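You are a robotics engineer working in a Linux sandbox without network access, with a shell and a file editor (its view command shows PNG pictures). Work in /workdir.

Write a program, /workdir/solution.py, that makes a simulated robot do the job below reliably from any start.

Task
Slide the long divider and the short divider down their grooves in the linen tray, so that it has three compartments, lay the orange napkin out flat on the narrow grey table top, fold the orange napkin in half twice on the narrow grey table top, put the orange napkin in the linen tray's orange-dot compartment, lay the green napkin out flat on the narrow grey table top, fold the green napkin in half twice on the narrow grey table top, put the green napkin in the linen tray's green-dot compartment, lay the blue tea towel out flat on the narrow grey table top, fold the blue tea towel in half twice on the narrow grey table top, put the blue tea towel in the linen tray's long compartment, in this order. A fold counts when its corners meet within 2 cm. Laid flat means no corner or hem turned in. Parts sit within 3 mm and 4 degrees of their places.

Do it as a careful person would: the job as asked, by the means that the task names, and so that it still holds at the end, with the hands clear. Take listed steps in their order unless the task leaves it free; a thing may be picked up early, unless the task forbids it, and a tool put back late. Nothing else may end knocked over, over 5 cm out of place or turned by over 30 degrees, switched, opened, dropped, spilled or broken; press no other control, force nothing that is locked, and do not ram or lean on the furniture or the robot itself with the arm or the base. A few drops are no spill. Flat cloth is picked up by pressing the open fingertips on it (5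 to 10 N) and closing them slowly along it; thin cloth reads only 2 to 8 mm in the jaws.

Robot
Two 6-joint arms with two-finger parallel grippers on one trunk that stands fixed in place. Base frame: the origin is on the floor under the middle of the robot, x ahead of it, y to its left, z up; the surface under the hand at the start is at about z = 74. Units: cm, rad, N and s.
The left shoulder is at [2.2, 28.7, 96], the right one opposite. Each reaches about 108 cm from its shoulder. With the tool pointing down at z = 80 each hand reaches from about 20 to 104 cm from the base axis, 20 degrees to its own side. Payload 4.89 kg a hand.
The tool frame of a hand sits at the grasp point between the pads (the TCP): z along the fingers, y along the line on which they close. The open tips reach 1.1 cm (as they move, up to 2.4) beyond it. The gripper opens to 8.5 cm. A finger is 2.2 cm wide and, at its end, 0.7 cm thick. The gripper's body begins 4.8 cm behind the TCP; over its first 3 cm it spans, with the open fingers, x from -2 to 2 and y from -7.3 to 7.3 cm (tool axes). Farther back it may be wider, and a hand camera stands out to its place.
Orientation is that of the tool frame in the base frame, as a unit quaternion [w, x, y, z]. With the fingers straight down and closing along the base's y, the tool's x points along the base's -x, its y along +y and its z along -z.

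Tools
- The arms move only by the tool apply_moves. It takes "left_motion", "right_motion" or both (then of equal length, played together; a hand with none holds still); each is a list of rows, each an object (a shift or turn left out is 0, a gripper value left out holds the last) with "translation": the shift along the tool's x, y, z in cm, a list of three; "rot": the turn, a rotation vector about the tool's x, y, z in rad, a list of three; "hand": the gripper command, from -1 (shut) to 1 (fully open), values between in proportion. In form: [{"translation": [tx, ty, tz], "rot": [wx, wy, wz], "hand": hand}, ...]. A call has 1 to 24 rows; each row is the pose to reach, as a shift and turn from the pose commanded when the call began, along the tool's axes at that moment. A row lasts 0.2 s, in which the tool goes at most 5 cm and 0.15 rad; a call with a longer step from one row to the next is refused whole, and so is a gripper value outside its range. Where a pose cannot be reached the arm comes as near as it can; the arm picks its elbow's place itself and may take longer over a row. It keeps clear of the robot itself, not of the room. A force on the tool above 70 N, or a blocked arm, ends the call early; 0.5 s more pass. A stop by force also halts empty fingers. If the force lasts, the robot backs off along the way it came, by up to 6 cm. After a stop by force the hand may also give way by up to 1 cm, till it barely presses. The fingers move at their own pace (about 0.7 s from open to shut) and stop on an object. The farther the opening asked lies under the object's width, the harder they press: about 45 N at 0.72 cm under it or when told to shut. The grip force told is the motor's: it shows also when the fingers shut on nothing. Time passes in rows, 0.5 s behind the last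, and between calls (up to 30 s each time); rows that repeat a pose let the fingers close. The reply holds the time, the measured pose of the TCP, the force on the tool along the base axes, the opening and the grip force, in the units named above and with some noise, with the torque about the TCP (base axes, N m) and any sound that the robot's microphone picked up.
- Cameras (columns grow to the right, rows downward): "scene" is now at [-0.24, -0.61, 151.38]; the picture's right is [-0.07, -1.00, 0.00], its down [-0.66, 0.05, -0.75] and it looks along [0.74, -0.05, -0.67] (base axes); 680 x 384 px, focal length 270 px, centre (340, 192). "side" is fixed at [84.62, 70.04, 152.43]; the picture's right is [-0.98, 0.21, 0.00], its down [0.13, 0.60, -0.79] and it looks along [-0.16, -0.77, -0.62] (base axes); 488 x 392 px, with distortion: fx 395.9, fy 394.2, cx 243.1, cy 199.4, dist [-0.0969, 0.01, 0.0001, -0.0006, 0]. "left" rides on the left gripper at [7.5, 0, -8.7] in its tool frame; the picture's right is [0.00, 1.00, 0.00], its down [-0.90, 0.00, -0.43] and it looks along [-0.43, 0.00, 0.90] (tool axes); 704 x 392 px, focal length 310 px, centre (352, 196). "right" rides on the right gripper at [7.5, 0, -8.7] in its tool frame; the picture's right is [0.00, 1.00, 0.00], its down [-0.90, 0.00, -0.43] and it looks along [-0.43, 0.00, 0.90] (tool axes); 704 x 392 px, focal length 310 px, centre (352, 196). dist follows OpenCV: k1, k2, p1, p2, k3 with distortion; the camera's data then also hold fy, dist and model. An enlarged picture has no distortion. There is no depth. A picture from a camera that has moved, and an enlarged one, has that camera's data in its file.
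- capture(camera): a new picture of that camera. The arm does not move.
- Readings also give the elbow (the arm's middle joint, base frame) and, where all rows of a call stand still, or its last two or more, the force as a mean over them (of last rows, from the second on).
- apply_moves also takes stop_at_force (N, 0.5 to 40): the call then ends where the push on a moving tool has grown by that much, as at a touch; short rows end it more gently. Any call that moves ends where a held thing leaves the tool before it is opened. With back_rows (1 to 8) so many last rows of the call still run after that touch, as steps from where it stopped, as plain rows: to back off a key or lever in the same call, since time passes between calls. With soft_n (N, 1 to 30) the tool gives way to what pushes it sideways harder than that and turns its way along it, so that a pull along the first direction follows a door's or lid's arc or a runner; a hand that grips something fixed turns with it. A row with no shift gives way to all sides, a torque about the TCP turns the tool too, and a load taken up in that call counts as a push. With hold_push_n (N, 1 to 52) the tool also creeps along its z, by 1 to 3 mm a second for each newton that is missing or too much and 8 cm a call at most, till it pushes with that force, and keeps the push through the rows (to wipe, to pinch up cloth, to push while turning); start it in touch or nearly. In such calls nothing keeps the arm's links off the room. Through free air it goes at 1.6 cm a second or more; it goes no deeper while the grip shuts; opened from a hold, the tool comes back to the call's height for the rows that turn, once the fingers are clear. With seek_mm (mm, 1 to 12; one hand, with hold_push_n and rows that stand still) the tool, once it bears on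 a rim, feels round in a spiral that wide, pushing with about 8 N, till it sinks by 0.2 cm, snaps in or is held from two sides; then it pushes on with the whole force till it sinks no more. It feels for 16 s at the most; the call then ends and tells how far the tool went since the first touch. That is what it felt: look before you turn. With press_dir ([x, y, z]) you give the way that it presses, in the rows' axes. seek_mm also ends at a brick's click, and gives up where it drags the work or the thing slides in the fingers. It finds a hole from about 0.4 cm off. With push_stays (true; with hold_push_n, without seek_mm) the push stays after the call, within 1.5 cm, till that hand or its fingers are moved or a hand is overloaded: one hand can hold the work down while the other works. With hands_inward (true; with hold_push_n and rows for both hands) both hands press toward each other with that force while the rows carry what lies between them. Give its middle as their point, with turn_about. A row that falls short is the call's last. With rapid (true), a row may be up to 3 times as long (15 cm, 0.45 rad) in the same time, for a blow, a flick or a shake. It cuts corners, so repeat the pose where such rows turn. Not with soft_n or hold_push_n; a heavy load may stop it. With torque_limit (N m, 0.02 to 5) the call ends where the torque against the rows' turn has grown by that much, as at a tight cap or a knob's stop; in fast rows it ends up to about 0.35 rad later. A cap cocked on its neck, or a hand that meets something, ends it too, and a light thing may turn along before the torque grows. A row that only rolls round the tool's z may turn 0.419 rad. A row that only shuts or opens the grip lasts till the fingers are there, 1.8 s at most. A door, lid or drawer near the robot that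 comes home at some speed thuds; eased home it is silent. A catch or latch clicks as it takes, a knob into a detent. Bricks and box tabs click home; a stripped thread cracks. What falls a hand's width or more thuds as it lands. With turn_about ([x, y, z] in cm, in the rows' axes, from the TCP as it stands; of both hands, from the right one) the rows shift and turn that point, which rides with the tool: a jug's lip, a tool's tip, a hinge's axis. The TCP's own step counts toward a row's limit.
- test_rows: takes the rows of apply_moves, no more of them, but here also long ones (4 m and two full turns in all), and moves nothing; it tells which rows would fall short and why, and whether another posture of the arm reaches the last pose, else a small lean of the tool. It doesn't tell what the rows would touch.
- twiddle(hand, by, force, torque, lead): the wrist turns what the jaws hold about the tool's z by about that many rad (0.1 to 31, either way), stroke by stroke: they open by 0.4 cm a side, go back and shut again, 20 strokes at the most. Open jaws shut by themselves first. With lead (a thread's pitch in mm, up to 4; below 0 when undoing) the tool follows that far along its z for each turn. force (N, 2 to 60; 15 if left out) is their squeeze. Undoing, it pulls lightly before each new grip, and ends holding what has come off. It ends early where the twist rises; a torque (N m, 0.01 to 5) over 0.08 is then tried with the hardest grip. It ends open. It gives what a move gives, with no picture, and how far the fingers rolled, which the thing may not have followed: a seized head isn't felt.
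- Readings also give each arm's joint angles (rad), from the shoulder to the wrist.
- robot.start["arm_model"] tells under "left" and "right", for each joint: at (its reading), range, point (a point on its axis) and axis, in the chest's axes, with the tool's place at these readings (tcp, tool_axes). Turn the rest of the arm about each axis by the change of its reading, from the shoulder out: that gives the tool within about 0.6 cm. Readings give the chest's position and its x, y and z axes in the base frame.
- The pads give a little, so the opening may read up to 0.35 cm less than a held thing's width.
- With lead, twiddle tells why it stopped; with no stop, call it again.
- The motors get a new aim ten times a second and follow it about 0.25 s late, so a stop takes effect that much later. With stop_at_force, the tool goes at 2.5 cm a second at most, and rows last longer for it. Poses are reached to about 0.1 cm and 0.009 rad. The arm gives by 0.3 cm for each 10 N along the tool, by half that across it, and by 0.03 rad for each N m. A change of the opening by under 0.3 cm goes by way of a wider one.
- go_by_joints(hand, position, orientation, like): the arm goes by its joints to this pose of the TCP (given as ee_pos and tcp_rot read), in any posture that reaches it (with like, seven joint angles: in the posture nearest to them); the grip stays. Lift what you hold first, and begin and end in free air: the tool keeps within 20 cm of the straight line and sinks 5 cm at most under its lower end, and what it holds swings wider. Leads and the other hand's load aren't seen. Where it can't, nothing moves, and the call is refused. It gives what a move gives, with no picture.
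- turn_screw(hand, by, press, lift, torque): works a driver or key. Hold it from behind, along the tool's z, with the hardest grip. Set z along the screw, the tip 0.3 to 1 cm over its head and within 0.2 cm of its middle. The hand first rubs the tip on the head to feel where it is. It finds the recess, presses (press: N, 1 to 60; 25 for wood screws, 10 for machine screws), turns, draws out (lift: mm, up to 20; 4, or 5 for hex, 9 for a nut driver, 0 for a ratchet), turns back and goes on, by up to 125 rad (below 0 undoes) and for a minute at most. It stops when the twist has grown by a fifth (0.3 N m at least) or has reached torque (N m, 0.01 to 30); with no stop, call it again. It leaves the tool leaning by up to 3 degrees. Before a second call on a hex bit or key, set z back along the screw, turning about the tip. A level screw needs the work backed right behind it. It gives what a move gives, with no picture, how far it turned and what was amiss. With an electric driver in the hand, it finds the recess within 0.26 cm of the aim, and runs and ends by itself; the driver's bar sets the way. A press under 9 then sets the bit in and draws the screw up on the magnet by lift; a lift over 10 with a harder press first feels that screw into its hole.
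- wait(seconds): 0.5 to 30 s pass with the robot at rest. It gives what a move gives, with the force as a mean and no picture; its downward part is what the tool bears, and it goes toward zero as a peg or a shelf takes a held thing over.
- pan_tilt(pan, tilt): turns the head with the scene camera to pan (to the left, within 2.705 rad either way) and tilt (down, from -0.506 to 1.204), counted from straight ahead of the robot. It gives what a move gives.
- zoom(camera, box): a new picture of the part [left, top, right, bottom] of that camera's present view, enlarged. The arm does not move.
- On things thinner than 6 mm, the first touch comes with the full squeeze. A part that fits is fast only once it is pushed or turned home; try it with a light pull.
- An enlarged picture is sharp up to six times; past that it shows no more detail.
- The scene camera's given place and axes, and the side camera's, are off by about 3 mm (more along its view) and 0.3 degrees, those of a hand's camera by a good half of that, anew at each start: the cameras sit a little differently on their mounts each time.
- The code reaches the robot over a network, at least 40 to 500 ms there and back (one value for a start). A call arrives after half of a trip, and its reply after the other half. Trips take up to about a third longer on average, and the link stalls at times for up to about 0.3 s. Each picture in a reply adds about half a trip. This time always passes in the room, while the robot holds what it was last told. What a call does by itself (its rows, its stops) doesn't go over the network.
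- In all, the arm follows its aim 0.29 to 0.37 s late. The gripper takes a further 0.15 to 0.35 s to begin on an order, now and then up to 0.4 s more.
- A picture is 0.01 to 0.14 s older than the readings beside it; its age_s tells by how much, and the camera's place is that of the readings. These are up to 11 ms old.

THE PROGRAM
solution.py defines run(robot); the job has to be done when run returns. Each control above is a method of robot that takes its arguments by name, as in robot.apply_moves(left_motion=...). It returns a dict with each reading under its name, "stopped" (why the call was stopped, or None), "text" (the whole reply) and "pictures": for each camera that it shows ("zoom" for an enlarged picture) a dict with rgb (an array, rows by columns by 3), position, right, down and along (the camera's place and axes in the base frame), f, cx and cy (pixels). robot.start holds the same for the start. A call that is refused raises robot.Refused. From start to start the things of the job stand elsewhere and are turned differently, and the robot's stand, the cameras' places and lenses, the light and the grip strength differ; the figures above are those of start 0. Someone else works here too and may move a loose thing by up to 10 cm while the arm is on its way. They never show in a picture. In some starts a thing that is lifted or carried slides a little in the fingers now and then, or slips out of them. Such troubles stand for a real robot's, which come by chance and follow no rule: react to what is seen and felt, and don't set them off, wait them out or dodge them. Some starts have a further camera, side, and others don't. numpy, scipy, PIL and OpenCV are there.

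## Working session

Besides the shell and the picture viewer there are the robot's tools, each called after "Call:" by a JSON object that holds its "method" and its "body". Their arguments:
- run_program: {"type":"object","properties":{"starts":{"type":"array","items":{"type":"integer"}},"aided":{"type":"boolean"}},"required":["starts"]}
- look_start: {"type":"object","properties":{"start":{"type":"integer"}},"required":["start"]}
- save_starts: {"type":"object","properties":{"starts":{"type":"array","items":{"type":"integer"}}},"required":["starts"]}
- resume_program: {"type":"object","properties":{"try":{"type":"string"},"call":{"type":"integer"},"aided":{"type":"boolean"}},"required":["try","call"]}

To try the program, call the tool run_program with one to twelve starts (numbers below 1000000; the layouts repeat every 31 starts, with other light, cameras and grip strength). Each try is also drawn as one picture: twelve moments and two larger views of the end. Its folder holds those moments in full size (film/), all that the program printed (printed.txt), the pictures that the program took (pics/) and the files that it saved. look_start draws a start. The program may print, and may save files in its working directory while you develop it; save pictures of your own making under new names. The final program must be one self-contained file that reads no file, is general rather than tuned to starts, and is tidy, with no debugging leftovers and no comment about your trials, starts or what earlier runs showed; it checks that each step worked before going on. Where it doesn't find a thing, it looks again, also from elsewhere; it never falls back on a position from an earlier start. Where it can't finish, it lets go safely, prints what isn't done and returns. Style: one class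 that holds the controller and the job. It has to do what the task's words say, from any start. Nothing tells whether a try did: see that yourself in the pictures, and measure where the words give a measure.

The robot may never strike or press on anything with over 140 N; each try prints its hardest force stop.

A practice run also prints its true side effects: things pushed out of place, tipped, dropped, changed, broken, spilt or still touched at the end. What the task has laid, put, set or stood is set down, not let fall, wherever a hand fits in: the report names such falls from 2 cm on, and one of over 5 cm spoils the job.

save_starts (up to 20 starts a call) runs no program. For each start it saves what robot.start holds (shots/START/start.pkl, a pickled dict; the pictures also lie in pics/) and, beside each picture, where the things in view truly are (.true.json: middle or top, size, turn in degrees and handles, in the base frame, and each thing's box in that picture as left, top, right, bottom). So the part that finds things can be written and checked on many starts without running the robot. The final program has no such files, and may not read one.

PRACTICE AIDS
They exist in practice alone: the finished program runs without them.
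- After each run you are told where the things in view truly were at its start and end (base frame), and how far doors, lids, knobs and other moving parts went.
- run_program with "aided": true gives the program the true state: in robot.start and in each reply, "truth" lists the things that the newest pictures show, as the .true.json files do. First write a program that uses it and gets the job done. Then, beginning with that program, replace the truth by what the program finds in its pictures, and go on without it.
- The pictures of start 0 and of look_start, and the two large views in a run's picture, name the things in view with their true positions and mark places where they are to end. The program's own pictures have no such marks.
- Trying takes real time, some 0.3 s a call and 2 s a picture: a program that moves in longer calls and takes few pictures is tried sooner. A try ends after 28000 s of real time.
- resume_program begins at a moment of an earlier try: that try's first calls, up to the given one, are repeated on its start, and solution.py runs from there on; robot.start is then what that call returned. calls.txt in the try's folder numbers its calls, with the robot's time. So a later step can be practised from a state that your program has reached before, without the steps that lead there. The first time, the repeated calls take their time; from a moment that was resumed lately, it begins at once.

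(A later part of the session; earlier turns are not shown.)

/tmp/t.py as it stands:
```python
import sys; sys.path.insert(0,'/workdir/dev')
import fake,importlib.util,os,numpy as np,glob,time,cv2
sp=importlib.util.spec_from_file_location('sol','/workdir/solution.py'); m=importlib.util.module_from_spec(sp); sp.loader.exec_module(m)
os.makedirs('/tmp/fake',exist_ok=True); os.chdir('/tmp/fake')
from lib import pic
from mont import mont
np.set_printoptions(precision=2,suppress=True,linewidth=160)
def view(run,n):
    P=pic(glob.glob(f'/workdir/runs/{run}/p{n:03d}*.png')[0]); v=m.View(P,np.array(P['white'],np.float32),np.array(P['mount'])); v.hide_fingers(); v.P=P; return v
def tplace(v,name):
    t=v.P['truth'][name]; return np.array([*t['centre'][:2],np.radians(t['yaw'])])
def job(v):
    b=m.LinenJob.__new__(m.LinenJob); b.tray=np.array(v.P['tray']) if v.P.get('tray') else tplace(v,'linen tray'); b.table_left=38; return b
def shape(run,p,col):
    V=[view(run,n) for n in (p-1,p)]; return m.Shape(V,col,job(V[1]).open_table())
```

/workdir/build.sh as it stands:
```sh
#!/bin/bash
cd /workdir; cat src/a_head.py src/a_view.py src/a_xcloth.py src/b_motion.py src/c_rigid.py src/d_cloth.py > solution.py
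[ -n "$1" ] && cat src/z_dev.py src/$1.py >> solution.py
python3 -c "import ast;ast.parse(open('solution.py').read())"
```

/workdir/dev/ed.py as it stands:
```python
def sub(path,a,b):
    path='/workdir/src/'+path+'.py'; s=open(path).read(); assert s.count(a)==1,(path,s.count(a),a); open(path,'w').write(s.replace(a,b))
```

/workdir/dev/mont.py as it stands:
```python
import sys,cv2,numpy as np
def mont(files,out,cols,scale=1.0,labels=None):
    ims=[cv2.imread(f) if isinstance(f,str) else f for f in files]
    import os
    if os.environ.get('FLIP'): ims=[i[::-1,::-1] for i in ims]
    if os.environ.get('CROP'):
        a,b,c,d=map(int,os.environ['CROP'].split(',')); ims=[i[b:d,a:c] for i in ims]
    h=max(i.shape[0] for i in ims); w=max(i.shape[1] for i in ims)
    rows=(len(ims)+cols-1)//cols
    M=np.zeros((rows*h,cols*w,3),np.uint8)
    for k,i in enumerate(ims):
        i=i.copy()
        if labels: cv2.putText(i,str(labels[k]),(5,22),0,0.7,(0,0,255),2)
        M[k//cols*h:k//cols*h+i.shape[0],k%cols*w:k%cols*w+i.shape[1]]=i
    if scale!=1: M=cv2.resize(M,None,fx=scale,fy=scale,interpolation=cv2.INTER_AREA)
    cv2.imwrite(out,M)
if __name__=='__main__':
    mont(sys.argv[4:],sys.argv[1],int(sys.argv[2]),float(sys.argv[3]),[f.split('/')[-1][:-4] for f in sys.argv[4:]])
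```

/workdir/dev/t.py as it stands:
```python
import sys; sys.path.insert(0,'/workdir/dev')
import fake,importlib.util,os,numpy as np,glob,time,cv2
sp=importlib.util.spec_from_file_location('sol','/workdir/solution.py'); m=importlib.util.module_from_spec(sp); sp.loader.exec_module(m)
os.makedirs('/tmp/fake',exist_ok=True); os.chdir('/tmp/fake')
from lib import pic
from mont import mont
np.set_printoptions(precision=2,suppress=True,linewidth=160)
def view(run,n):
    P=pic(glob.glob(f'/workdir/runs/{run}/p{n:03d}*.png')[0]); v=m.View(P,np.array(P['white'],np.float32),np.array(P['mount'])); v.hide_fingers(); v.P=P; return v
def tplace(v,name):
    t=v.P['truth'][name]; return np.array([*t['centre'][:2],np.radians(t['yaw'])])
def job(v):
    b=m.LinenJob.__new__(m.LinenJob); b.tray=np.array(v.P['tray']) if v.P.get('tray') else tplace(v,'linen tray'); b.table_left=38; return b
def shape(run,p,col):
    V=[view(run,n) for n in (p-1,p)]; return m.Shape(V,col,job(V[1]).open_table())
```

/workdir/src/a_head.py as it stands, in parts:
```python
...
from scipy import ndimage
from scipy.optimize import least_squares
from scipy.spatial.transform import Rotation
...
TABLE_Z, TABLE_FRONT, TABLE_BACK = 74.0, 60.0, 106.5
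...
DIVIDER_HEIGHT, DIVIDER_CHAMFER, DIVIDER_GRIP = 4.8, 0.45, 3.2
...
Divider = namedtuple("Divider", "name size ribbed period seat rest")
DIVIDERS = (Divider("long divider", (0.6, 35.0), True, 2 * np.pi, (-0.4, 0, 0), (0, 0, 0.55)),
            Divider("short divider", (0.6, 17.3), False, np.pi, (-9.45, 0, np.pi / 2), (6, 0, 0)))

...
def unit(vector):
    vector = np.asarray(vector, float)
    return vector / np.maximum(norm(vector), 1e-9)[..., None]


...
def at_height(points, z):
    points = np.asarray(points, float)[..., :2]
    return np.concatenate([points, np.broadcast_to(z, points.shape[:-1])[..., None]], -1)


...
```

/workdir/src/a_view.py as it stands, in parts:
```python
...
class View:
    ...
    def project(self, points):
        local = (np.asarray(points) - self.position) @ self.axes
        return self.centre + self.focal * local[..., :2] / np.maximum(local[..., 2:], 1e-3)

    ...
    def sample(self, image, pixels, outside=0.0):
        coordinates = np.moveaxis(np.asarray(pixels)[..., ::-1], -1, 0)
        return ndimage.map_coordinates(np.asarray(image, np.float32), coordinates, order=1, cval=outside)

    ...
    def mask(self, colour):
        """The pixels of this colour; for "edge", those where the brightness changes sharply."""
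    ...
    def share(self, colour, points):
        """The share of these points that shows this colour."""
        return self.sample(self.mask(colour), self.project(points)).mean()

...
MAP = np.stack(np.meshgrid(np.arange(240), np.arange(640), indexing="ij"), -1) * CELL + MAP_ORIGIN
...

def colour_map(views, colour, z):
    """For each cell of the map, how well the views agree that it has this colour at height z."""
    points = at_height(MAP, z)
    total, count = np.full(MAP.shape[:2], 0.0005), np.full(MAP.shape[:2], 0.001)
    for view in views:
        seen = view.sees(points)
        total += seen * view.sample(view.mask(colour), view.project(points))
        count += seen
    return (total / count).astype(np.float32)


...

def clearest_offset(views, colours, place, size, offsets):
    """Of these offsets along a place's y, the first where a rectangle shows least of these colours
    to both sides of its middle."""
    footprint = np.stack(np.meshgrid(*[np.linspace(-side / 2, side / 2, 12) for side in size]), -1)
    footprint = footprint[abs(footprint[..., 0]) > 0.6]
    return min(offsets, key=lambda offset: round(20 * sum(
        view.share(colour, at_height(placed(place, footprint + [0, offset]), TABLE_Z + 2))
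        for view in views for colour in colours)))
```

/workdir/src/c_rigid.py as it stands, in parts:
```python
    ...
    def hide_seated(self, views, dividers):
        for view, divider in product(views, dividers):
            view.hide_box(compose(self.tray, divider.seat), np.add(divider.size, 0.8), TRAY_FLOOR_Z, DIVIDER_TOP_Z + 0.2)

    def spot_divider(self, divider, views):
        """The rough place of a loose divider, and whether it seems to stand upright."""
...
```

Call:
{"method": "run_program", "body": {"starts": [0,1,2,3,4,5,6,7,8,9,10,11], "aided": true}}

```text
start 0: the program ran to its end; ended at 239 s after 93 calls; force stops 0; side effects: long divider on the floor; picture: runs/029_start0/film.png
truly, at the start (base frame, cm): linen tray middle [81.7, -57.0, 76.5], turned -89.0 degrees; long divider middle [66.7, -13.8, 76.9], turned 1.0 degrees; short divider middle [70.4, -13.7, 76.9], turned 1.0 degrees; orange napkin middle [85.6, -17.9, 76.0]; narrow grey table top top [83.3, -27.0, 74.0], turned -90.0 degrees; linen tray's orange-dot compartment top [90.5, -47.4, 74.6], turned -89.0 degrees; green napkin middle [74.5, 22.8, 75.8]; linen tray's green-dot compartment top [72.6, -47.7, 74.6], turned -89.0 degrees; blue tea towel middle [88.2, 5.3, 76.0]; linen tray's long compartment top [81.9, -66.1, 74.6], turned -89.0 degrees; divider stand middle [68.7, -13.7, 74.8], turned 1.0 degrees
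truly, at the end (base frame, cm): linen tray middle [81.7, -57.0, 76.5], turned -89.0 degrees; long divider middle [51.5, 13.6, 0.6], turned 1.0 degrees; short divider middle [63.2, 16.0, 76.4], turned 0.0 degrees; orange napkin middle [85.6, -17.9, 76.0]; narrow grey table top top [83.3, -27.0, 74.0], turned -90.0 degrees; linen tray's orange-dot compartment top [90.5, -47.4, 74.6], turned -89.0 degrees; green napkin middle [85.7, 24.0, 76.0]; linen tray's green-dot compartment top [72.6, -47.7, 74.6], turned -89.0 degrees; blue tea towel middle [88.2, 5.3, 76.0]; linen tray's long compartment top [81.9, -66.1, 74.6], turned -89.0 degrees; divider stand middle [65.5, -13.8, 74.8], turned 0.0 degrees
Setback: dropped
Setback: the fingers did not close on the thing's sides
Setback: the edge is not in the fingers
Setback: the long divider is not in sight
Setback: the long divider is not in sight
Setback: the long divider cannot be made out
Not done: slide the long divider down its grooves
Not done: slide the short divider down its grooves
Not done: lay out, fold and stow the orange napkin
Not done: lay out, fold and stow the green napkin
Not done: lay out, fold and stow the blue tea towel

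start 1: the program ran to its end; ended at 252 s after 87 calls; force stops 0; side effects: none; picture: runs/029_start1/film.png
truly, at the start (base frame, cm): linen tray middle [83.5, -62.6, 76.5], turned 96.0 degrees; long divider middle [67.0, -8.7, 76.9], turned -1.0 degrees; short divider middle [70.7, -8.8, 76.9], turned -1.0 degrees; orange napkin middle [81.4, -20.6, 75.9]; narrow grey table top top [83.3, -27.0, 74.0], turned -90.0 degrees; linen tray's orange-dot compartment top [75.5, -72.9, 74.6], turned 96.0 degrees; green napkin middle [74.5, 22.8, 75.8]; linen tray's green-dot compartment top [93.3, -71.1, 74.6], turned 96.0 degrees; blue tea towel middle [88.2, 5.3, 76.0]; linen tray's long compartment top [82.6, -53.6, 74.6], turned 96.0 degrees; divider stand middle [69.0, -8.8, 74.8], turned -1.0 degrees; door middle [5.0, -97.2, 99.9], turned to 0.0 degrees (shut 0.0, open 100.0)
truly, at the end (base frame, cm): linen tray middle [83.5, -62.6, 76.5], turned 96.0 degrees; long divider middle [75.3, -63.9, 79.8], turned 97.0 degrees; short divider middle [70.6, -8.8, 76.9], turned -2.0 degrees; orange napkin middle [81.4, -20.6, 75.9]; narrow grey table top top [83.3, -27.0, 74.0], turned -90.0 degrees; linen tray's orange-dot compartment top [75.5, -72.9, 74.6], turned 96.0 degrees; green napkin middle [74.5, 22.8, 75.8]; linen tray's green-dot compartment top [93.3, -71.1, 74.6], turned 96.0 degrees; blue tea towel middle [88.2, 5.3, 76.0]; linen tray's long compartment top [82.6, -53.6, 74.6], turned 96.0 degrees; divider stand middle [68.9, -8.8, 74.8], turned -2.0 degrees
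truly, parts that move: door turns from 0 (shut) to 100 (open) degrees: 0 at the start, 0 to 0 on the way, 0 at the end
Setback: dropped
Setback: the long divider cannot be made out
Setback: the long divider cannot be made out
Setback: the long divider cannot be made out
Setback: the long divider cannot be made out
Setback: the long divider cannot be made out
Not done: slide the long divider down its grooves
Not done: slide the short divider down its grooves
Not done: lay out, fold and stow the orange napkin
Not done: lay out, fold and stow the green napkin
Not done: lay out, fold and stow the blue tea towel

start 2: the program ran to its end; ended at 230 s after 93 calls; force stops 0; side effects: none; picture: runs/029_start2/film.png
truly, at the start (base frame, cm): linen tray middle [82.7, -57.8, 76.5], turned -90.0 degrees; long divider middle [64.6, -12.7, 76.9], turned 1.0 degrees; short divider middle [68.3, -12.6, 76.9], turned 1.0 degrees; orange napkin middle [83.9, -18.2, 75.7]; narrow grey table top top [83.3, -27.0, 74.0], turned -90.0 degrees; linen tray's orange-dot compartment top [91.6, -48.3, 74.6], turned -90.0 degrees; green napkin middle [74.5, 22.8, 75.8]; linen tray's green-dot compartment top [73.7, -48.4, 74.6], turned -90.0 degrees; blue tea towel middle [88.2, 5.3, 76.0]; linen tray's long compartment top [82.7, -66.8, 74.6], turned -90.0 degrees; divider stand middle [66.6, -12.7, 74.8], turned 1.0 degrees
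truly, at the end (base frame, cm): linen tray middle [82.7, -57.8, 76.5], turned -90.0 degrees; long divider middle [83.4, -56.4, 79.2], turned -87.0 degrees; short divider middle [68.5, -12.6, 76.9], turned 0.0 degrees; orange napkin middle [83.9, -18.2, 75.7]; narrow grey table top top [83.3, -27.0, 74.0], turned -90.0 degrees; linen tray's orange-dot compartment top [91.6, -48.3, 74.6], turned -90.0 degrees; green napkin middle [74.5, 22.8, 75.8]; linen tray's green-dot compartment top [73.7, -48.4, 74.6], turned -90.0 degrees; blue tea towel middle [88.2, 5.3, 76.0]; linen tray's long compartment top [82.8, -66.8, 74.6], turned -90.0 degrees; divider stand middle [66.8, -12.6, 74.8], turned 0.0 degrees
Setback: dropped
Setback: the long divider cannot be made out
Setback: the long divider cannot be made out
Setback: the long divider cannot be made out
Setback: the long divider cannot be made out
Setback: the long divider cannot be made out
Not done: slide the long divider down its grooves
Not done: slide the short divider down its grooves
Not done: lay out, fold and stow the orange napkin
Not done: lay out, fold and stow the green napkin
Not done: lay out, fold and stow the blue tea towel

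start 3: the program ran to its end; ended at 383 s after 188 calls; force stops 0; side effects: none; picture: runs/029_start3/film.png
truly, at the start (base frame, cm): linen tray middle [82.7, -62.4, 76.5], turned 81.0 degrees; long divider middle [70.4, -7.8, 76.9], turned -5.0 degrees; short divider middle [74.1, -8.1, 76.9], turned -5.0 degrees; orange napkin middle [82.8, -18.2, 76.0]; narrow grey table top top [83.3, -27.0, 74.0], turned -90.0 degrees; linen tray's orange-dot compartment top [72.4, -70.3, 74.6], turned 81.0 degrees; green napkin middle [74.5, 22.8, 75.8]; linen tray's green-dot compartment top [90.1, -73.1, 74.6], turned 81.0 degrees; blue tea towel middle [88.2, 5.3, 76.0]; linen tray's long compartment top [84.1, -53.4, 74.6], turned 81.0 degrees; divider stand middle [72.4, -8.0, 74.8], turned -5.0 degrees
truly, at the end (base frame, cm): linen tray middle [82.7, -62.4, 76.5], turned 81.0 degrees; long divider middle [82.7, -63.0, 77.0], turned 81.0 degrees; short divider middle [81.3, -71.7, 77.0], turned 171.0 degrees; orange napkin middle [91.4, -19.3, 76.4]; narrow grey table top top [83.3, -27.0, 74.0], turned -90.0 degrees; linen tray's orange-dot compartment top [72.4, -70.3, 74.6], turned 81.0 degrees; green napkin middle [74.5, 22.8, 75.8]; linen tray's green-dot compartment top [90.1, -73.1, 74.6], turned 81.0 degrees; blue tea towel middle [96.3, 29.3, 76.1]; linen tray's long compartment top [84.1, -53.4, 74.6], turned 81.0 degrees
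Setback: dropped
Setback: the short divider cannot be made out
Setback: the short divider cannot be made out
Setback: the short divider cannot be made out
Setback: stopped in row 14 (right hand): the held thing left the tool; the commanded pose is now the measured one

start 4: the program ran to its end; ended at 319 s after 128 calls; force stops 0; side effects: short divider on the floor; picture: runs/029_start4/film.png
truly, at the start (base frame, cm): linen tray middle [81.3, -57.6, 76.5], turned -89.0 degrees; long divider middle [66.3, -10.3, 76.9], turned -13.0 degrees; short divider middle [69.9, -11.1, 76.9], turned -13.0 degrees; orange napkin middle [87.8, -17.8, 76.0]; narrow grey table top top [83.3, -27.0, 74.0], turned -90.0 degrees; linen tray's orange-dot compartment top [90.1, -48.0, 74.6], turned -89.0 degrees; green napkin middle [74.5, 22.8, 75.8]; linen tray's green-dot compartment top [72.2, -48.2, 74.6], turned -89.0 degrees; blue tea towel middle [88.2, 5.3, 76.0]; linen tray's long compartment top [81.4, -66.6, 74.6], turned -89.0 degrees; divider stand middle [68.3, -10.7, 74.8], turned -13.0 degrees
truly, at the end (base frame, cm): linen tray middle [81.3, -57.6, 76.5], turned -89.0 degrees; long divider middle [81.1, -56.9, 77.0], turned -89.0 degrees; short divider middle [56.9, -0.9, 0.3], turned 2.0 degrees; orange napkin middle [87.8, -17.8, 76.0]; narrow grey table top top [83.3, -27.0, 74.0], turned -90.0 degrees; linen tray's orange-dot compartment top [90.1, -48.0, 74.6], turned -89.0 degrees; green napkin middle [74.5, 22.8, 75.8]; linen tray's green-dot compartment top [72.2, -48.2, 74.6], turned -89.0 degrees; blue tea towel middle [88.2, 5.3, 76.0]; linen tray's long compartment top [81.4, -66.6, 74.6], turned -89.0 degrees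; divider stand middle [68.2, -10.7, 74.8], turned -13.0 degrees
Setback: dropped
Setback: the edge is not in the fingers
Setback: the short divider is not in sight
Setback: the short divider is not in sight
Setback: the short divider is not in sight
Setback: the short divider is not in sight
Not done: slide the short divider down its grooves
Not done: lay out, fold and stow the orange napkin
Not done: lay out, fold and stow the green napkin
Not done: lay out, fold and stow the blue tea towel

start 5: the program ran to its end; ended at 377 s after 172 calls; force stops 0; side effects: none; picture: runs/029_start5/film.png
truly, at the start (base frame, cm): linen tray middle [82.3, -64.7, 76.5], turned -95.0 degrees; long divider middle [67.4, -23.4, 76.9], turned 0.0 degrees; short divider middle [71.1, -23.4, 76.9], turned 0.0 degrees; orange napkin middle [81.1, -32.7, 76.0]; narrow grey table top top [83.3, -32.0, 74.0], turned -90.0 degrees; linen tray's orange-dot compartment top [92.0, -56.1, 74.6], turned -95.0 degrees; green napkin middle [74.5, 17.8, 75.8]; linen tray's green-dot compartment top [74.2, -54.5, 74.6], turned -95.0 degrees; blue tea towel middle [88.2, 0.3, 76.0]; linen tray's long compartment top [81.5, -73.7, 74.6], turned -95.0 degrees; divider stand middle [69.4, -23.4, 74.8], turned 0.0 degrees
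truly, at the end (base frame, cm): linen tray middle [82.3, -64.7, 76.5], turned -95.0 degrees; long divider middle [82.5, -64.1, 77.0], turned -95.0 degrees; short divider middle [83.2, -55.4, 77.0], turned -5.0 degrees; orange napkin middle [90.2, -32.9, 76.2]; narrow grey table top top [83.3, -32.0, 74.0], turned -90.0 degrees; linen tray's orange-dot compartment top [92.0, -56.1, 74.6], turned -95.0 degrees; green napkin middle [74.5, 17.8, 75.8]; linen tray's green-dot compartment top [74.2, -54.5, 74.6], turned -95.0 degrees; blue tea towel middle [95.9, 24.3, 76.5]; linen tray's long compartment top [81.5, -73.7, 74.6], turned -95.0 degrees
Setback: dropped
Setback: the short divider cannot be made out

start 6: the program ran to its end; ended at 277 s after 93 calls; force stops 0; side effects: none; picture: runs/029_start6/film.png
truly, at the start (base frame, cm): linen tray middle [84.8, -63.9, 76.5], turned -99.0 degrees; long divider middle [70.0, -11.7, 76.9], turned 8.0 degrees; short divider middle [73.6, -11.2, 76.9], turned 8.0 degrees; orange napkin middle [83.1, -22.5, 75.9]; narrow grey table top top [83.3, -32.0, 74.0], turned -90.0 degrees; linen tray's orange-dot compartment top [95.2, -56.0, 74.6], turned -99.0 degrees; green napkin middle [74.5, 17.8, 75.8]; linen tray's green-dot compartment top [77.5, -53.1, 74.6], turned -99.0 degrees; blue tea towel middle [88.2, 0.3, 76.0]; linen tray's long compartment top [83.3, -72.8, 74.6], turned -99.0 degrees; divider stand middle [71.9, -11.4, 74.8], turned 8.0 degrees
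truly, at the end (base frame, cm): linen tray middle [84.8, -63.8, 76.5], turned -99.0 degrees; long divider middle [69.2, -37.6, 74.6], turned -61.0 degrees; short divider middle [73.6, -11.2, 76.9], turned 8.0 degrees; orange napkin middle [97.8, -22.9, 76.1]; narrow grey table top top [83.3, -32.0, 74.0], turned -90.0 degrees; linen tray's orange-dot compartment top [95.2, -56.0, 74.6], turned -99.0 degrees; green napkin middle [74.5, 17.8, 75.8]; linen tray's green-dot compartment top [77.5, -53.1, 74.6], turned -99.0 degrees; blue tea towel middle [88.2, 0.3, 76.0]; linen tray's long compartment top [83.3, -72.8, 74.6], turned -99.0 degrees; divider stand middle [71.9, -11.4, 74.8], turned 8.0 degrees
Setback: dropped
Setback: the fingers did not close on the thing's sides
Setback: the fingers did not close on the thing's sides
Setback: the fingers did not close on the thing's sides
Setback: the fingers did not close on the thing's sides
Setback: the fingers did not close on the thing's sides
Not done: slide the long divider down its grooves
Not done: slide the short divider down its grooves
Not done: lay out, fold and stow the orange napkin
Not done: lay out, fold and stow the green napkin
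Not done: lay out, fold and stow the blue tea towel

start 7: the program ran to its end; ended at 283 s after 128 calls; force stops 0; side effects: none; picture: runs/029_start7/film.png
truly, at the start (base frame, cm): linen tray middle [81.9, -59.8, 76.5], turned -86.0 degrees; long divider middle [69.3, -10.2, 76.9], turned -4.0 degrees; short divider middle [73.0, -10.4, 76.9], turned -4.0 degrees; orange napkin middle [80.6, -20.8, 75.9]; narrow grey table top top [83.3, -27.0, 74.0], turned -90.0 degrees; linen tray's orange-dot compartment top [90.1, -49.8, 74.6], turned -86.0 degrees; green napkin middle [74.5, 22.8, 75.8]; linen tray's green-dot compartment top [72.3, -51.0, 74.6], turned -86.0 degrees; blue tea towel middle [88.2, 5.3, 76.0]; linen tray's long compartment top [82.5, -68.9, 74.6], turned -86.0 degrees; divider stand middle [71.3, -10.3, 74.8], turned -4.0 degrees; door middle [5.0, -97.2, 99.9], turned to 0.0 degrees (shut 0.0, open 100.0)
truly, at the end (base frame, cm): linen tray middle [81.9, -59.8, 76.5], turned -86.0 degrees; long divider middle [81.8, -59.2, 77.0], turned -86.0 degrees; short divider middle [81.2, -50.4, 77.0], turned -176.0 degrees; orange napkin middle [89.4, -19.0, 75.9]; narrow grey table top top [83.3, -27.0, 74.0], turned -90.0 degrees; linen tray's orange-dot compartment top [90.1, -49.8, 74.6], turned -86.0 degrees; green napkin middle [74.5, 22.8, 75.8]; linen tray's green-dot compartment top [72.3, -51.0, 74.6], turned -86.0 degrees; blue tea towel middle [95.3, 30.5, 76.4]; linen tray's long compartment top [82.5, -68.9, 74.6], turned -86.0 degrees
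truly, parts that move: door turns from 0 (shut) to 100 (open) degrees: 0 at the start, 0 to 0 on the way, 0 at the end

start 8: the program ran to its end; ended at 341 s after 156 calls; force stops 0; side effects: none; picture: runs/029_start8/film.png
truly, at the start (base frame, cm): linen tray middle [81.3, -58.1, 76.5], turned -91.0 degrees; long divider middle [67.2, -8.1, 76.9], turned 15.0 degrees; short divider middle [70.8, -7.2, 76.9], turned 15.0 degrees; orange napkin middle [87.3, -16.0, 76.0]; narrow grey table top top [83.3, -27.0, 74.0], turned -90.0 degrees; linen tray's orange-dot compartment top [90.4, -48.8, 74.6], turned -91.0 degrees; green napkin middle [74.5, 22.8, 75.8]; linen tray's green-dot compartment top [72.5, -48.6, 74.6], turned -91.0 degrees; blue tea towel middle [88.2, 5.3, 76.0]; linen tray's long compartment top [81.2, -67.2, 74.6], turned -91.0 degrees; divider stand middle [69.1, -7.6, 74.8], turned 15.0 degrees
truly, at the end (base frame, cm): linen tray middle [81.3, -58.1, 76.5], turned -91.0 degrees; long divider middle [81.4, -57.4, 77.0], turned -91.0 degrees; short divider middle [81.5, -48.6, 77.0], turned 179.0 degrees; orange napkin middle [87.3, -16.0, 76.0]; narrow grey table top top [83.3, -27.0, 74.0], turned -90.0 degrees; linen tray's orange-dot compartment top [90.4, -48.8, 74.6], turned -91.0 degrees; green napkin middle [74.5, 22.8, 75.8]; linen tray's green-dot compartment top [72.5, -48.6, 74.6], turned -91.0 degrees; blue tea towel middle [95.8, 29.9, 76.2]; linen tray's long compartment top [81.2, -67.2, 74.6], turned -91.0 degrees; divider stand middle [81.4, -67.1, 75.4], turned -90.0 degrees
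Setback: dropped

start 9: the program ran to its end; ended at 231 s after 87 calls; force stops 0; side effects: none; picture: runs/029_start9/film.png
truly, at the start (base frame, cm): linen tray middle [82.6, -56.0, 76.5], turned -90.0 degrees; long divider middle [61.2, -33.3, 76.4], turned -3.0 degrees; short divider middle [68.4, -16.0, 76.9], turned 0.0 degrees; orange napkin middle [83.7, -21.7, 76.1]; narrow grey table top top [83.3, -27.0, 74.0], turned -90.0 degrees; linen tray's orange-dot compartment top [91.5, -46.5, 74.6], turned -90.0 degrees; green napkin middle [74.5, 22.8, 75.8]; linen tray's green-dot compartment top [73.6, -46.5, 74.6], turned -90.0 degrees; blue tea towel middle [88.2, 5.3, 76.0]; linen tray's long compartment top [82.6, -65.0, 74.6], turned -90.0 degrees; door middle [5.0, -97.2, 99.9], turned to 0.0 degrees (shut 0.0, open 100.0); divider stand middle [66.7, -16.0, 74.8], turned 0.0 degrees
truly, at the end (base frame, cm): linen tray middle [82.6, -56.0, 76.5], turned -90.0 degrees; long divider middle [77.1, -55.8, 79.6], turned -89.0 degrees; short divider middle [68.4, -16.0, 76.9], turned 0.0 degrees; orange napkin middle [83.7, -21.7, 76.1]; narrow grey table top top [83.3, -27.0, 74.0], turned -90.0 degrees; linen tray's orange-dot compartment top [91.5, -46.6, 74.6], turned -90.0 degrees; green napkin middle [74.5, 22.8, 75.8]; linen tray's green-dot compartment top [73.6, -46.6, 74.6], turned -90.0 degrees; blue tea towel middle [88.2, 5.3, 76.0]; linen tray's long compartment top [82.6, -65.1, 74.6], turned -90.0 degrees; divider stand middle [66.7, -16.0, 74.8], turned 0.0 degrees
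truly, parts that move: door turns from 0 (shut) to 100 (open) degrees: 0 at the start, 0 to 0 on the way, 0 at the end
Setback: dropped
Setback: the long divider cannot be made out
Setback: the long divider cannot be made out
Setback: the long divider cannot be made out
Setback: the long divider cannot be made out
Setback: the long divider cannot be made out
Not done: slide the long divider down its grooves
Not done: slide the short divider down its grooves
Not done: lay out, fold and stow the orange napkin
Not done: lay out, fold and stow the green napkin
Not done: lay out, fold and stow the blue tea towel

start 10: the program ran to its end; ended at 369 s after 193 calls; force stops 0; side effects: none; picture: runs/029_start10/film.png
truly, at the start (base frame, cm): linen tray middle [83.2, -55.7, 76.5], turned 92.0 degrees; long divider middle [65.7, -9.3, 76.9], turned -3.0 degrees; short divider middle [69.4, -9.5, 76.9], turned -3.0 degrees; orange napkin middle [87.9, -16.7, 75.9]; narrow grey table top top [83.3, -27.0, 74.0], turned -90.0 degrees; linen tray's orange-dot compartment top [74.6, -65.5, 74.6], turned 92.0 degrees; green napkin middle [74.5, 22.8, 75.8]; linen tray's green-dot compartment top [92.5, -64.8, 74.6], turned 92.0 degrees; blue tea towel middle [88.2, 5.3, 76.0]; linen tray's long compartment top [82.8, -46.7, 74.6], turned 92.0 degrees; divider stand middle [67.7, -9.4, 74.8], turned -3.0 degrees
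truly, at the end (base frame, cm): linen tray middle [83.2, -55.7, 76.5], turned 92.0 degrees; long divider middle [83.3, -56.4, 77.0], turned 92.0 degrees; short divider middle [83.7, -65.2, 79.0], turned -178.0 degrees; orange napkin middle [87.9, -16.7, 75.9]; narrow grey table top top [83.3, -27.0, 74.0], turned -90.0 degrees; linen tray's orange-dot compartment top [74.6, -65.5, 74.6], turned 92.0 degrees; green napkin middle [74.5, 22.8, 75.8]; linen tray's green-dot compartment top [92.5, -64.8, 74.6], turned 92.0 degrees; blue tea towel middle [88.2, 5.3, 76.0]; linen tray's long compartment top [82.8, -46.7, 74.6], turned 92.0 degrees; divider stand middle [67.5, -9.4, 74.8], turned -3.0 degrees
Setback: dropped
Setback: the short divider cannot be made out
Setback: the short divider cannot be made out
Setback: the short divider cannot be made out
Setback: the short divider cannot be made out
Setback: the short divider cannot be made out
Not done: slide the short divider down its grooves
Not done: lay out, fold and stow the orange napkin
Not done: lay out, fold and stow the green napkin
Not done: lay out, fold and stow the blue tea towel

start 11: the program ran to its end; ended at 203 s after 108 calls; force stops 0; side effects: none; picture: runs/029_start11/film.png
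truly, at the start (base frame, cm): linen tray middle [83.8, -66.3, 76.5], turned -6.0 degrees; long divider middle [65.1, -16.9, 76.9], turned -2.0 degrees; short divider middle [68.8, -17.1, 76.9], turned -2.0 degrees; orange napkin middle [90.2, -26.9, 76.0]; narrow grey table top top [83.3, -32.0, 74.0], turned -90.0 degrees; linen tray's orange-dot compartment top [75.3, -56.4, 74.6], turned -6.0 degrees; green napkin middle [74.5, 17.8, 75.8]; linen tray's green-dot compartment top [73.4, -74.2, 74.6], turned -6.0 degrees; blue tea towel middle [88.2, 0.3, 76.0]; linen tray's long compartment top [92.8, -67.3, 74.6], turned -6.0 degrees; divider stand middle [67.1, -17.0, 74.8], turned -2.0 degrees
truly, at the end (base frame, cm): linen tray middle [83.8, -66.3, 76.5], turned -6.0 degrees; long divider middle [83.1, -66.1, 77.0], turned -6.0 degrees; short divider middle [74.3, -65.2, 77.0], turned -96.0 degrees; orange napkin middle [90.2, -26.9, 76.0]; narrow grey table top top [83.3, -32.0, 74.0], turned -90.0 degrees; linen tray's orange-dot compartment top [75.3, -56.4, 74.6], turned -6.0 degrees; green napkin middle [74.5, 17.8, 75.8]; linen tray's green-dot compartment top [73.4, -74.2, 74.6], turned -6.0 degrees; blue tea towel middle [95.7, 24.4, 76.5]; linen tray's long compartment top [92.8, -67.3, 74.6], turned -6.0 degrees
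```

```bash
cd /workdir; F=""; for k in 0 1 2 3 4 5 6 8 9 10; do p=$(grep DROPPED runs/029_start$k/log.txt | sed 's/.* p\([0-9]*\) .*/\1/'); F="$F $(ls runs/029_start$k/p$(printf %03d $((p+2)))*.png)"; done; FLIP=1 CROP=0,80,704,392 python3 dev/mont.py /tmp/a.png 2 1.0 $F; grep -h "height" runs/029_start*/log.txt | awk '{printf "%s ",$6}'; echo; grep -h " fit " runs/029_start*/log.txt | awk '{printf "%s ",$7}'; echo; for k in 0 4 6; do echo == $k; sed -n '/DROPPED/,$p' runs/029_start$k/log.txt | cut -d' ' -f1,4- | cut -c1-150 | head -24; done
```

```text
0.0 -0.02 3.28 0.98 3.32 0.94 3.37 0.9 3.4 0.91 3.39 0.91 3.33 0.97 -0.03 -0.03 -0.02 -0.02 3.36 0.91 -0.02 -0.02 -0.02 -0.01 -0.02 -0.01 -0.01 -0.02 -0.03 0.0 -0.03 -0.03 -0.03 -0.02 -0.03 0.0 -0.02 -0.02 
1.0 0.99 0.99 0.99 0.94 0.97 0.81 0.84 1.0 0.96 0.8 0.8 1.0 0.98 0.99 0.98 0.84 0.83 1.0 0.98 0.82 1.0 0.97 0.84 0.81 0.99 0.98 1.0 0.99 0.81 0.8 1.0 0.98 0.82 0.8 0.98 0.95 
== 0
47 p8 DROPPED (0 lift)
47 p8 SETBACK dropped (fit_divider insert_divider)
49 p8 > fit_divider long
57 p10 < spot_divider ([66.5,-15.25,0.02] False)
66 p11 < spot_divider ([66.75,-14.75,0.02] False)
66 p11 < find_divider ([66.75,-14.75,0.02] False v)
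66 p11 true [66.6,-14.9,75.7,-3.04]
66 p11 > stand_up long [66.75,-14.75,0.02]
66 p11 > carry [66.75,-14.75,0.02] 4.8 2.4 [60.7,12.0,0.0]
78 p11 grip r [67.04,-12.37,79.27,1.6,0.02,0.0] F [4.0,0.0,13.0] gap 0.02 gf 33
78 p11 SETBACK the fingers did not close on the thing's sides (fit_divider stand_up carry)
81 p11 > fit_divider long
88 p13 < spot_divider ([64.75,-15.0,0.0] False)
96 p14 < spot_divider ([64.75,-14.75,0.0] False)
96 p14 < find_divider ([64.75,-14.75,0.0] False v)
96 p14 true [64.5,-14.9,75.7,-3.04]
96 p14 > stand_up long [64.75,-14.75,0.0]
96 p14 > carry [64.75,-14.75,0.0] 4.8 2.4 [60.7,15.0,0.0]
114 p14 grip r [64.94,-12.37,74.12,1.58,0.01,-0.0] F [1.0,-0.0,6.0] gap 5.37 gf 45
121 p14 SOUND thud
131 p14 grip r [59.54,17.4,75.76,1.57,1.08,0.0] F [0.0,-0.0,-0.0] gap 0.0 gf 36
133 p14 SETBACK the edge is not in the fingers (fit_divider stand_up grip_edge)
136 p14 > fit_divider long
145 p16 SETBACK the long divider is not in sight (fit_divider spot_divider)
== 4
122 p13 DROPPED (1 view)
122 p13 SETBACK dropped (fit_divider insert_divider)
125 p13 > fit_divider short
133 p15 < spot_divider ([85.0,-51.5,2.9] False)
141 p16 < spot_divider ([83.25,-54.0,2.8] False)
141 p16 < find_divider ([83.25,-54.0,2.8] False v)
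141 p16 true [83.1,-52.6,78.2,1.27]
141 p16 > stand_up short [83.25,-54.0,2.8]
141 p16 > carry [83.25,-54.0,2.8] 4.8 0.0 [60.7,-3.0,0.0]
156 p16 grip r [83.35,-54.18,74.62,1.23,0.01,-0.01] F [1.0,0.0,4.0] gap 4.81 gf 22
164 p16 SOUND thud
174 p16 grip r [59.52,-2.91,75.77,1.57,1.08,-0.0] F [-0.0,-0.0,-0.0] gap 0.0 gf 19
178 p16 SETBACK the edge is not in the fingers (fit_divider stand_up grip_edge)
180 p16 > fit_divider short
189 p18 < spot_divider ([89.75,-56.75,1.55] True)
198 p19 < spot_divider ([55.25,-77.0,3.05] False)
208 p20 SETBACK the short divider is not in sight (fit_divider find_divider find_divider spot_divider)
215 p20 > fit_divider short
223 p22 < spot_divider ([89.75,-57.0,1.58] True)
233 p23 < spot_divider ([56.0,-76.5,0.0] False)
242 p24 SETBACK the short divider is not in sight (fit_divider find_divider find_divider spot_divider)
250 p24 > fit_divider short
258 p26 < spot_divider ([72.5,-57.5,1.58] True)
268 p27 < spot_divider ([53.5,-66.75,1.52] True)
== 6
62 p8 DROPPED (0 mid)
62 p8 SETBACK dropped (fit_divider insert_divider)
66 p8 > fit_divider long
75 p10 < spot_divider ([69.75,-37.25,2.25] False)
75 p10 > move_heap right (93.86 -22.56)
91 p10 grip r [85.56,-22.77,74.19,0.07,0.01,-0.0] F [0.0,-1.0,8.0] gap 0.34 gf 21
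101 p11 < spot_divider ([69.5,-37.5,2.22] False)
101 p11 < find_divider ([69.5,-37.5,2.22] False v)
101 p11 true [69.2,-37.6,74.6,-1.06]
101 p11 > stand_up long [69.5,-37.5,2.22]
101 p11 > carry [69.5,-37.5,2.22] 4.8 2.4 [60.7,-18.0,0.0]
115 p11 grip r [67.55,-38.72,78.02,0.65,-0.0,-0.0] F [0.0,-0.0,0.0] gap 0.0 gf 15
115 p11 SETBACK the fingers did not close on the thing's sides (fit_divider stand_up carry)
119 p11 > fit_divider long
127 p13 < spot_divider ([70.0,-37.25,2.25] False)
127 p13 > move_heap right (96 -23.33)
142 p13 grip r [88.57,-24.97,74.24,0.04,0.01,0.0] F [-0.0,-0.0,8.0] gap 0.39 gf 21
152 p14 < spot_divider ([69.25,-37.75,2.22] False)
152 p14 < find_divider ([69.25,-37.75,2.22] False v)
152 p14 true [69.2,-37.6,74.6,-1.06]
152 p14 > stand_up long [69.25,-37.75,2.22]
152 p14 > carry [69.25,-37.75,2.22] 4.8 2.4 [60.7,-15.0,0.0]
166 p14 grip r [67.22,-39.15,78.0,0.65,0.0,0.0] F [0.0,-0.0,1.0] gap 0.01 gf 17
166 p14 SETBACK the fingers did not close on the thing's sides (fit_divider stand_up carry)
```

View /tmp/a.png

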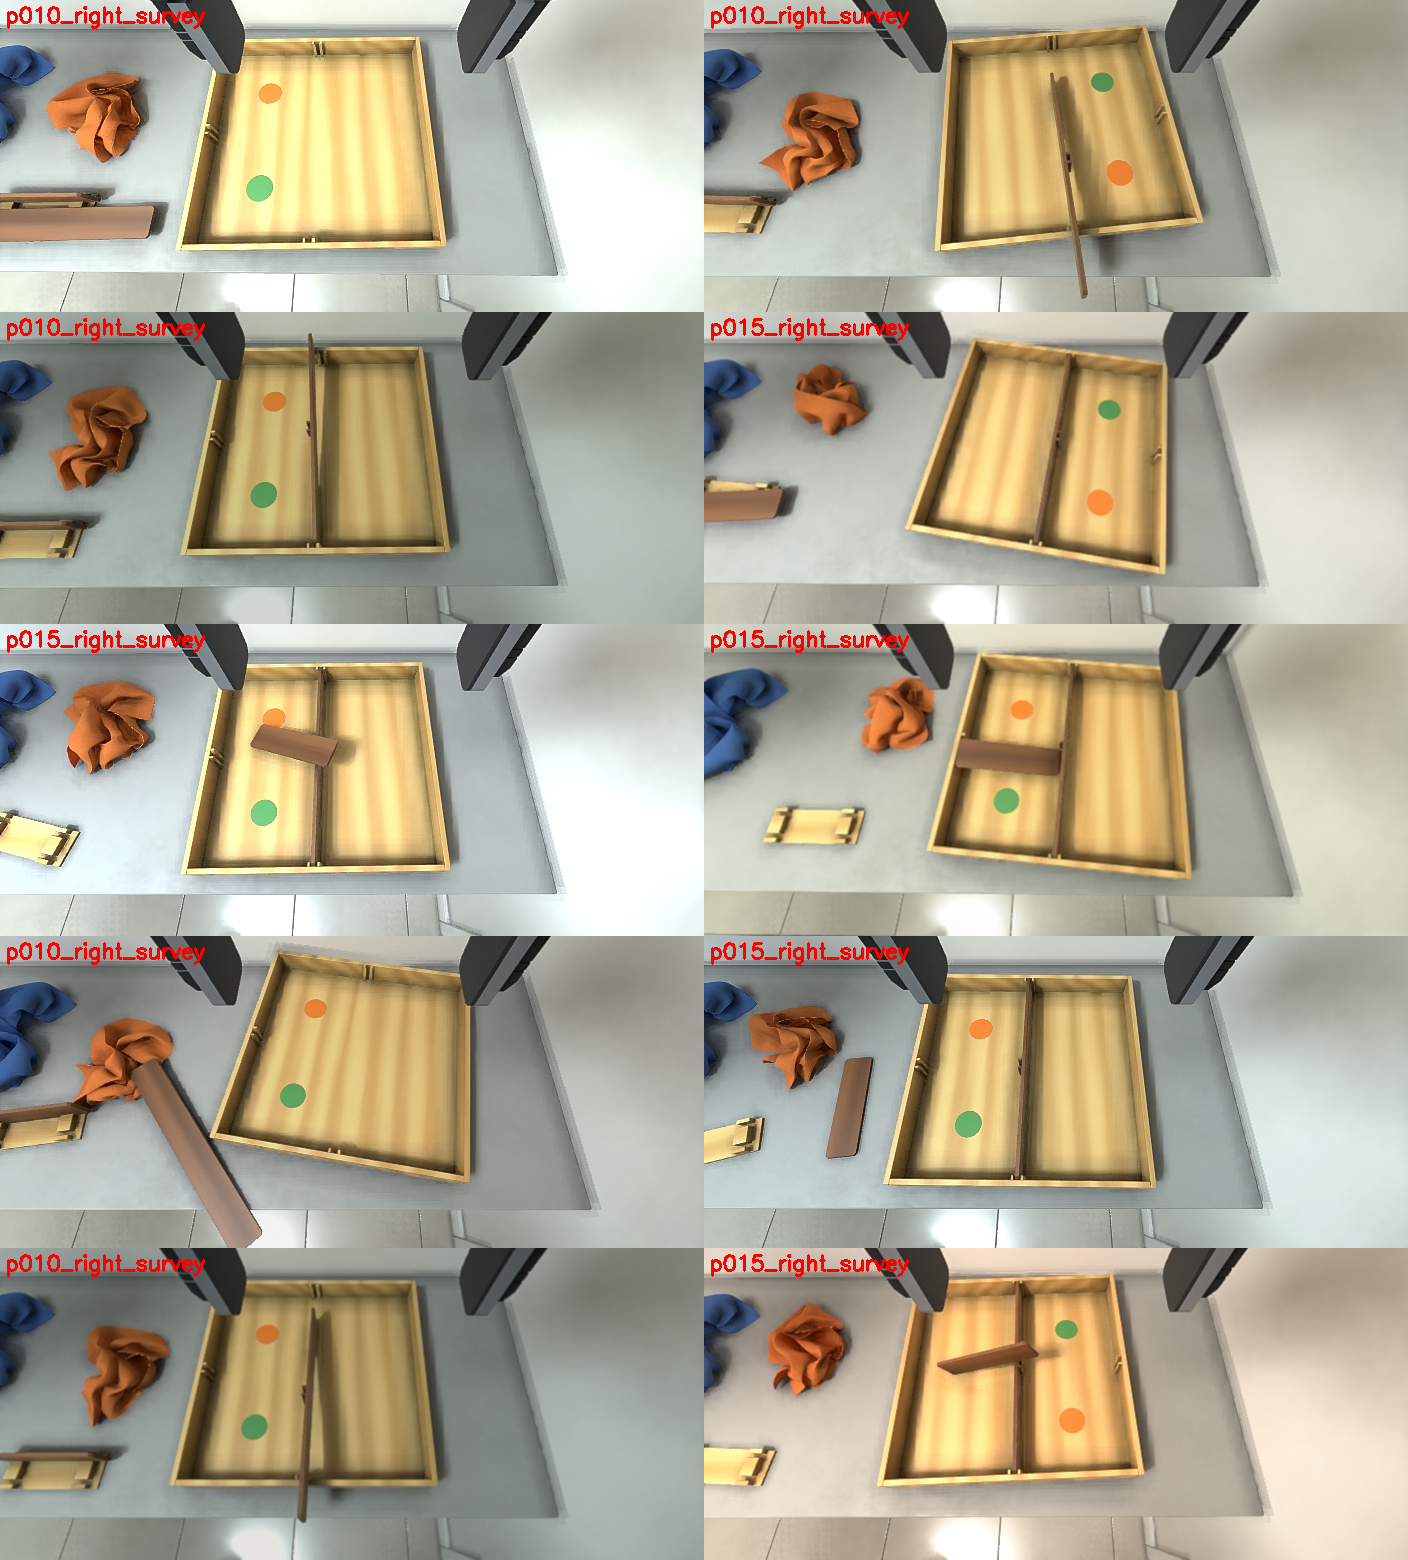

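```bash
cd /workdir; python3 - <<'E'
import sys; sys.path.insert(0,'dev')
from ed import sub
sub('a_head','from scipy.optimize import least_squares','from scipy.optimize import differential_evolution, least_squares')
sub('a_head','(0, 0, 0.55)),','(0, 0, 0.75)),')
sub('a_head','np.pi / 2), (6, 0, 0)))','np.pi / 2), (8, 0, 0)))')
sub('a_view','''def colour_map(views, colour, z):
    """For each cell of the map, how well the views agree that it has this colour at height z."""
    points = at_height(MAP, z)
    total, count = np.full(MAP.shape[:2], 0.0005), np.full(MAP.shape[:2], 0.001)''','''def colour_map(views, colour, z, unseen=0.5):
    """For each cell of the map, how well the views agree that it has this colour at height z."""
    points = at_height(MAP, z)
    total, count = np.full(MAP.shape[:2], 0.001 * unseen), np.full(MAP.shape[:2], 0.001)''')
sub('a_view','''def clearest_offset(''','''def fit_plate(views, guess, length):
    """The pose of a divider that lies anyhow near a guess: its middle, and as columns the directions
    of its thickness, length and height. Also returns the share of it that shows as brown."""
    def points(values):
        axes = Rotation.from_euler("ZXY", values[3:].T).as_matrix()
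        return values[:3].T[..., None, :] + grid @ np.swapaxes(axes, -1, -2), axes

    def misfit(values):
        plate, axes = points(values)
        return -sum(view.sample(weight, view.project(plate)).mean(-1)
                    * (0.15 + abs((unit(values[:3].T - view.position) * axes[..., 0]).sum(-1)))
                    for view, weight in zip(views, weights))

    grid = np.array(list(product([0], np.linspace(-0.5, 0.5, 24) * length, np.linspace(-0.5, 0.5, 7) * DIVIDER_HEIGHT)))
    weights = [(view.clear * (view.mask("brown") - 0.35)).astype(np.float32) for view in views]
    expected = np.array([*guess[:2], TABLE_Z + 4, guess[2], 0, 0])
    spread = np.array([10, 10, 4, 0.8, 0.6, 1.9])
    values = differential_evolution(misfit, list(zip(expected - spread, expected + spread)), popsize=40, maxiter=150,
                                    tol=0.003, seed=0, polish=False, vectorized=True, updating="deferred").x
    plate, axes = points(values)
    return values[:3], axes, np.mean([view.share("brown", plate) for view in views])


def clearest_offset(''')
E
./build.sh drop; grep -h "^ *[0-9.]* *[0-9]* c[0-9]* p[0-9]* divider " runs/02[2-8]_start*/log.txt | awk '{n++; if($NF<0.5)b++} END{print n,b}'; grep -c "spot " runs/02[678]_start*/log.txt | awk -F: '{print $2}' | sort | uniq -c
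cd /tmp; cat > /tmp/a.py <<'E'
from t import *
import re
for k,d in ((0,0),(1,0),(2,0),(3,1),(4,1),(5,1),(6,0),(8,1),(9,0),(10,1)):
    run=f'029_start{k}'; L=open(f'/workdir/runs/{run}/log.txt').read(); p=int(re.search(r'p(\d+) DROPPED',L).group(1)); D=m.DIVIDERS[d]
    V=[view(run,p+1),view(run,p+2),view(run,p+3)]
    t=V[2].P['truth'][D.name]
    for q in range(p+4,p+9):
        try: v=view(run,q)
        except IndexError: break
        if np.allclose(v.P['truth'][D.name]['centre'],t['centre'],atol=0.15) and 'right' in v.P.get('camera','right') and len(V)<5: V.append(v)
    b=job(V[1]); b.hide_seated(V,m.DIVIDERS[:d]); g=np.array([t['centre'][0]+4,t['centre'][1]-3,np.radians(t['yaw'])+(np.pi/2 if k==4 else 0)+0.2])
    g[2]=b.spot_divider(D,V[:2])[0][2]
    t0=time.time(); mid,ax,sh=m.fit_plate(V[1:],g,D.size[1])
    print(k,len(V),mid,t['centre'],'n',ax[:,0],'pitch %.2f'%ax[2,1],'share %.2f  %.1fs'%(sh,time.time()-t0))
E
python3 /tmp/a.py
```

```text
120 
      1 1
     35 2
0 3 [ 66.89 -13.72  74.01] [66.6, -14.9, 75.7] n [ 0.3  -0.03 -0.95] pitch -0.04 share 0.85  0.6s
1 5 [ 75.33 -63.49  78.72] [75.3, -63.9, 79.8] n [-0.11  0.99  0.12] pitch 0.12 share 0.89  1.2s
2 5 [ 84.12 -56.62  78.58] [83.4, -56.4, 79.2] n [-0.05  0.99 -0.09] pitch -0.06 share 0.89  1.2s
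3 5 [71.49 -9.51 74.08] [71.2, -9.8, 76.0] n [0.05 0.09 0.99] pitch -0.09 share 0.91  0.5s
4 3 [ 83.48 -52.63  77.2 ] [83.1, -52.6, 78.2] n [0.23 0.32 0.92] pitch 0.39 share 0.98  0.8s
5 4 [ 81.63 -54.08  74.12] [80.9, -54.9, 77.2] n [-0.28 -0.12  0.95] pitch -0.14 share 0.95  0.5s
6 5 [ 68.93 -38.    74.45] [69.2, -37.6, 74.6] n [-0.17  0.2   0.97] pitch -0.01 share 0.79  0.7s
8 3 [ 76.05 -28.01  74.  ] [75.9, -28.1, 74.3] n [-0.03 -0.15 -0.99] pitch 0.05 share 0.87  0.3s
9 5 [ 91.07 -59.37  75.84] [77.1, -55.8, 79.6] n [0.77 0.42 0.49] pitch 0.50 share 0.29  1.2s
10 4 [ 83.41 -51.07  79.87] [83.4, -51.3, 80.1] n [1.   0.05 0.08] pitch -0.39 share 0.97  0.5s
```

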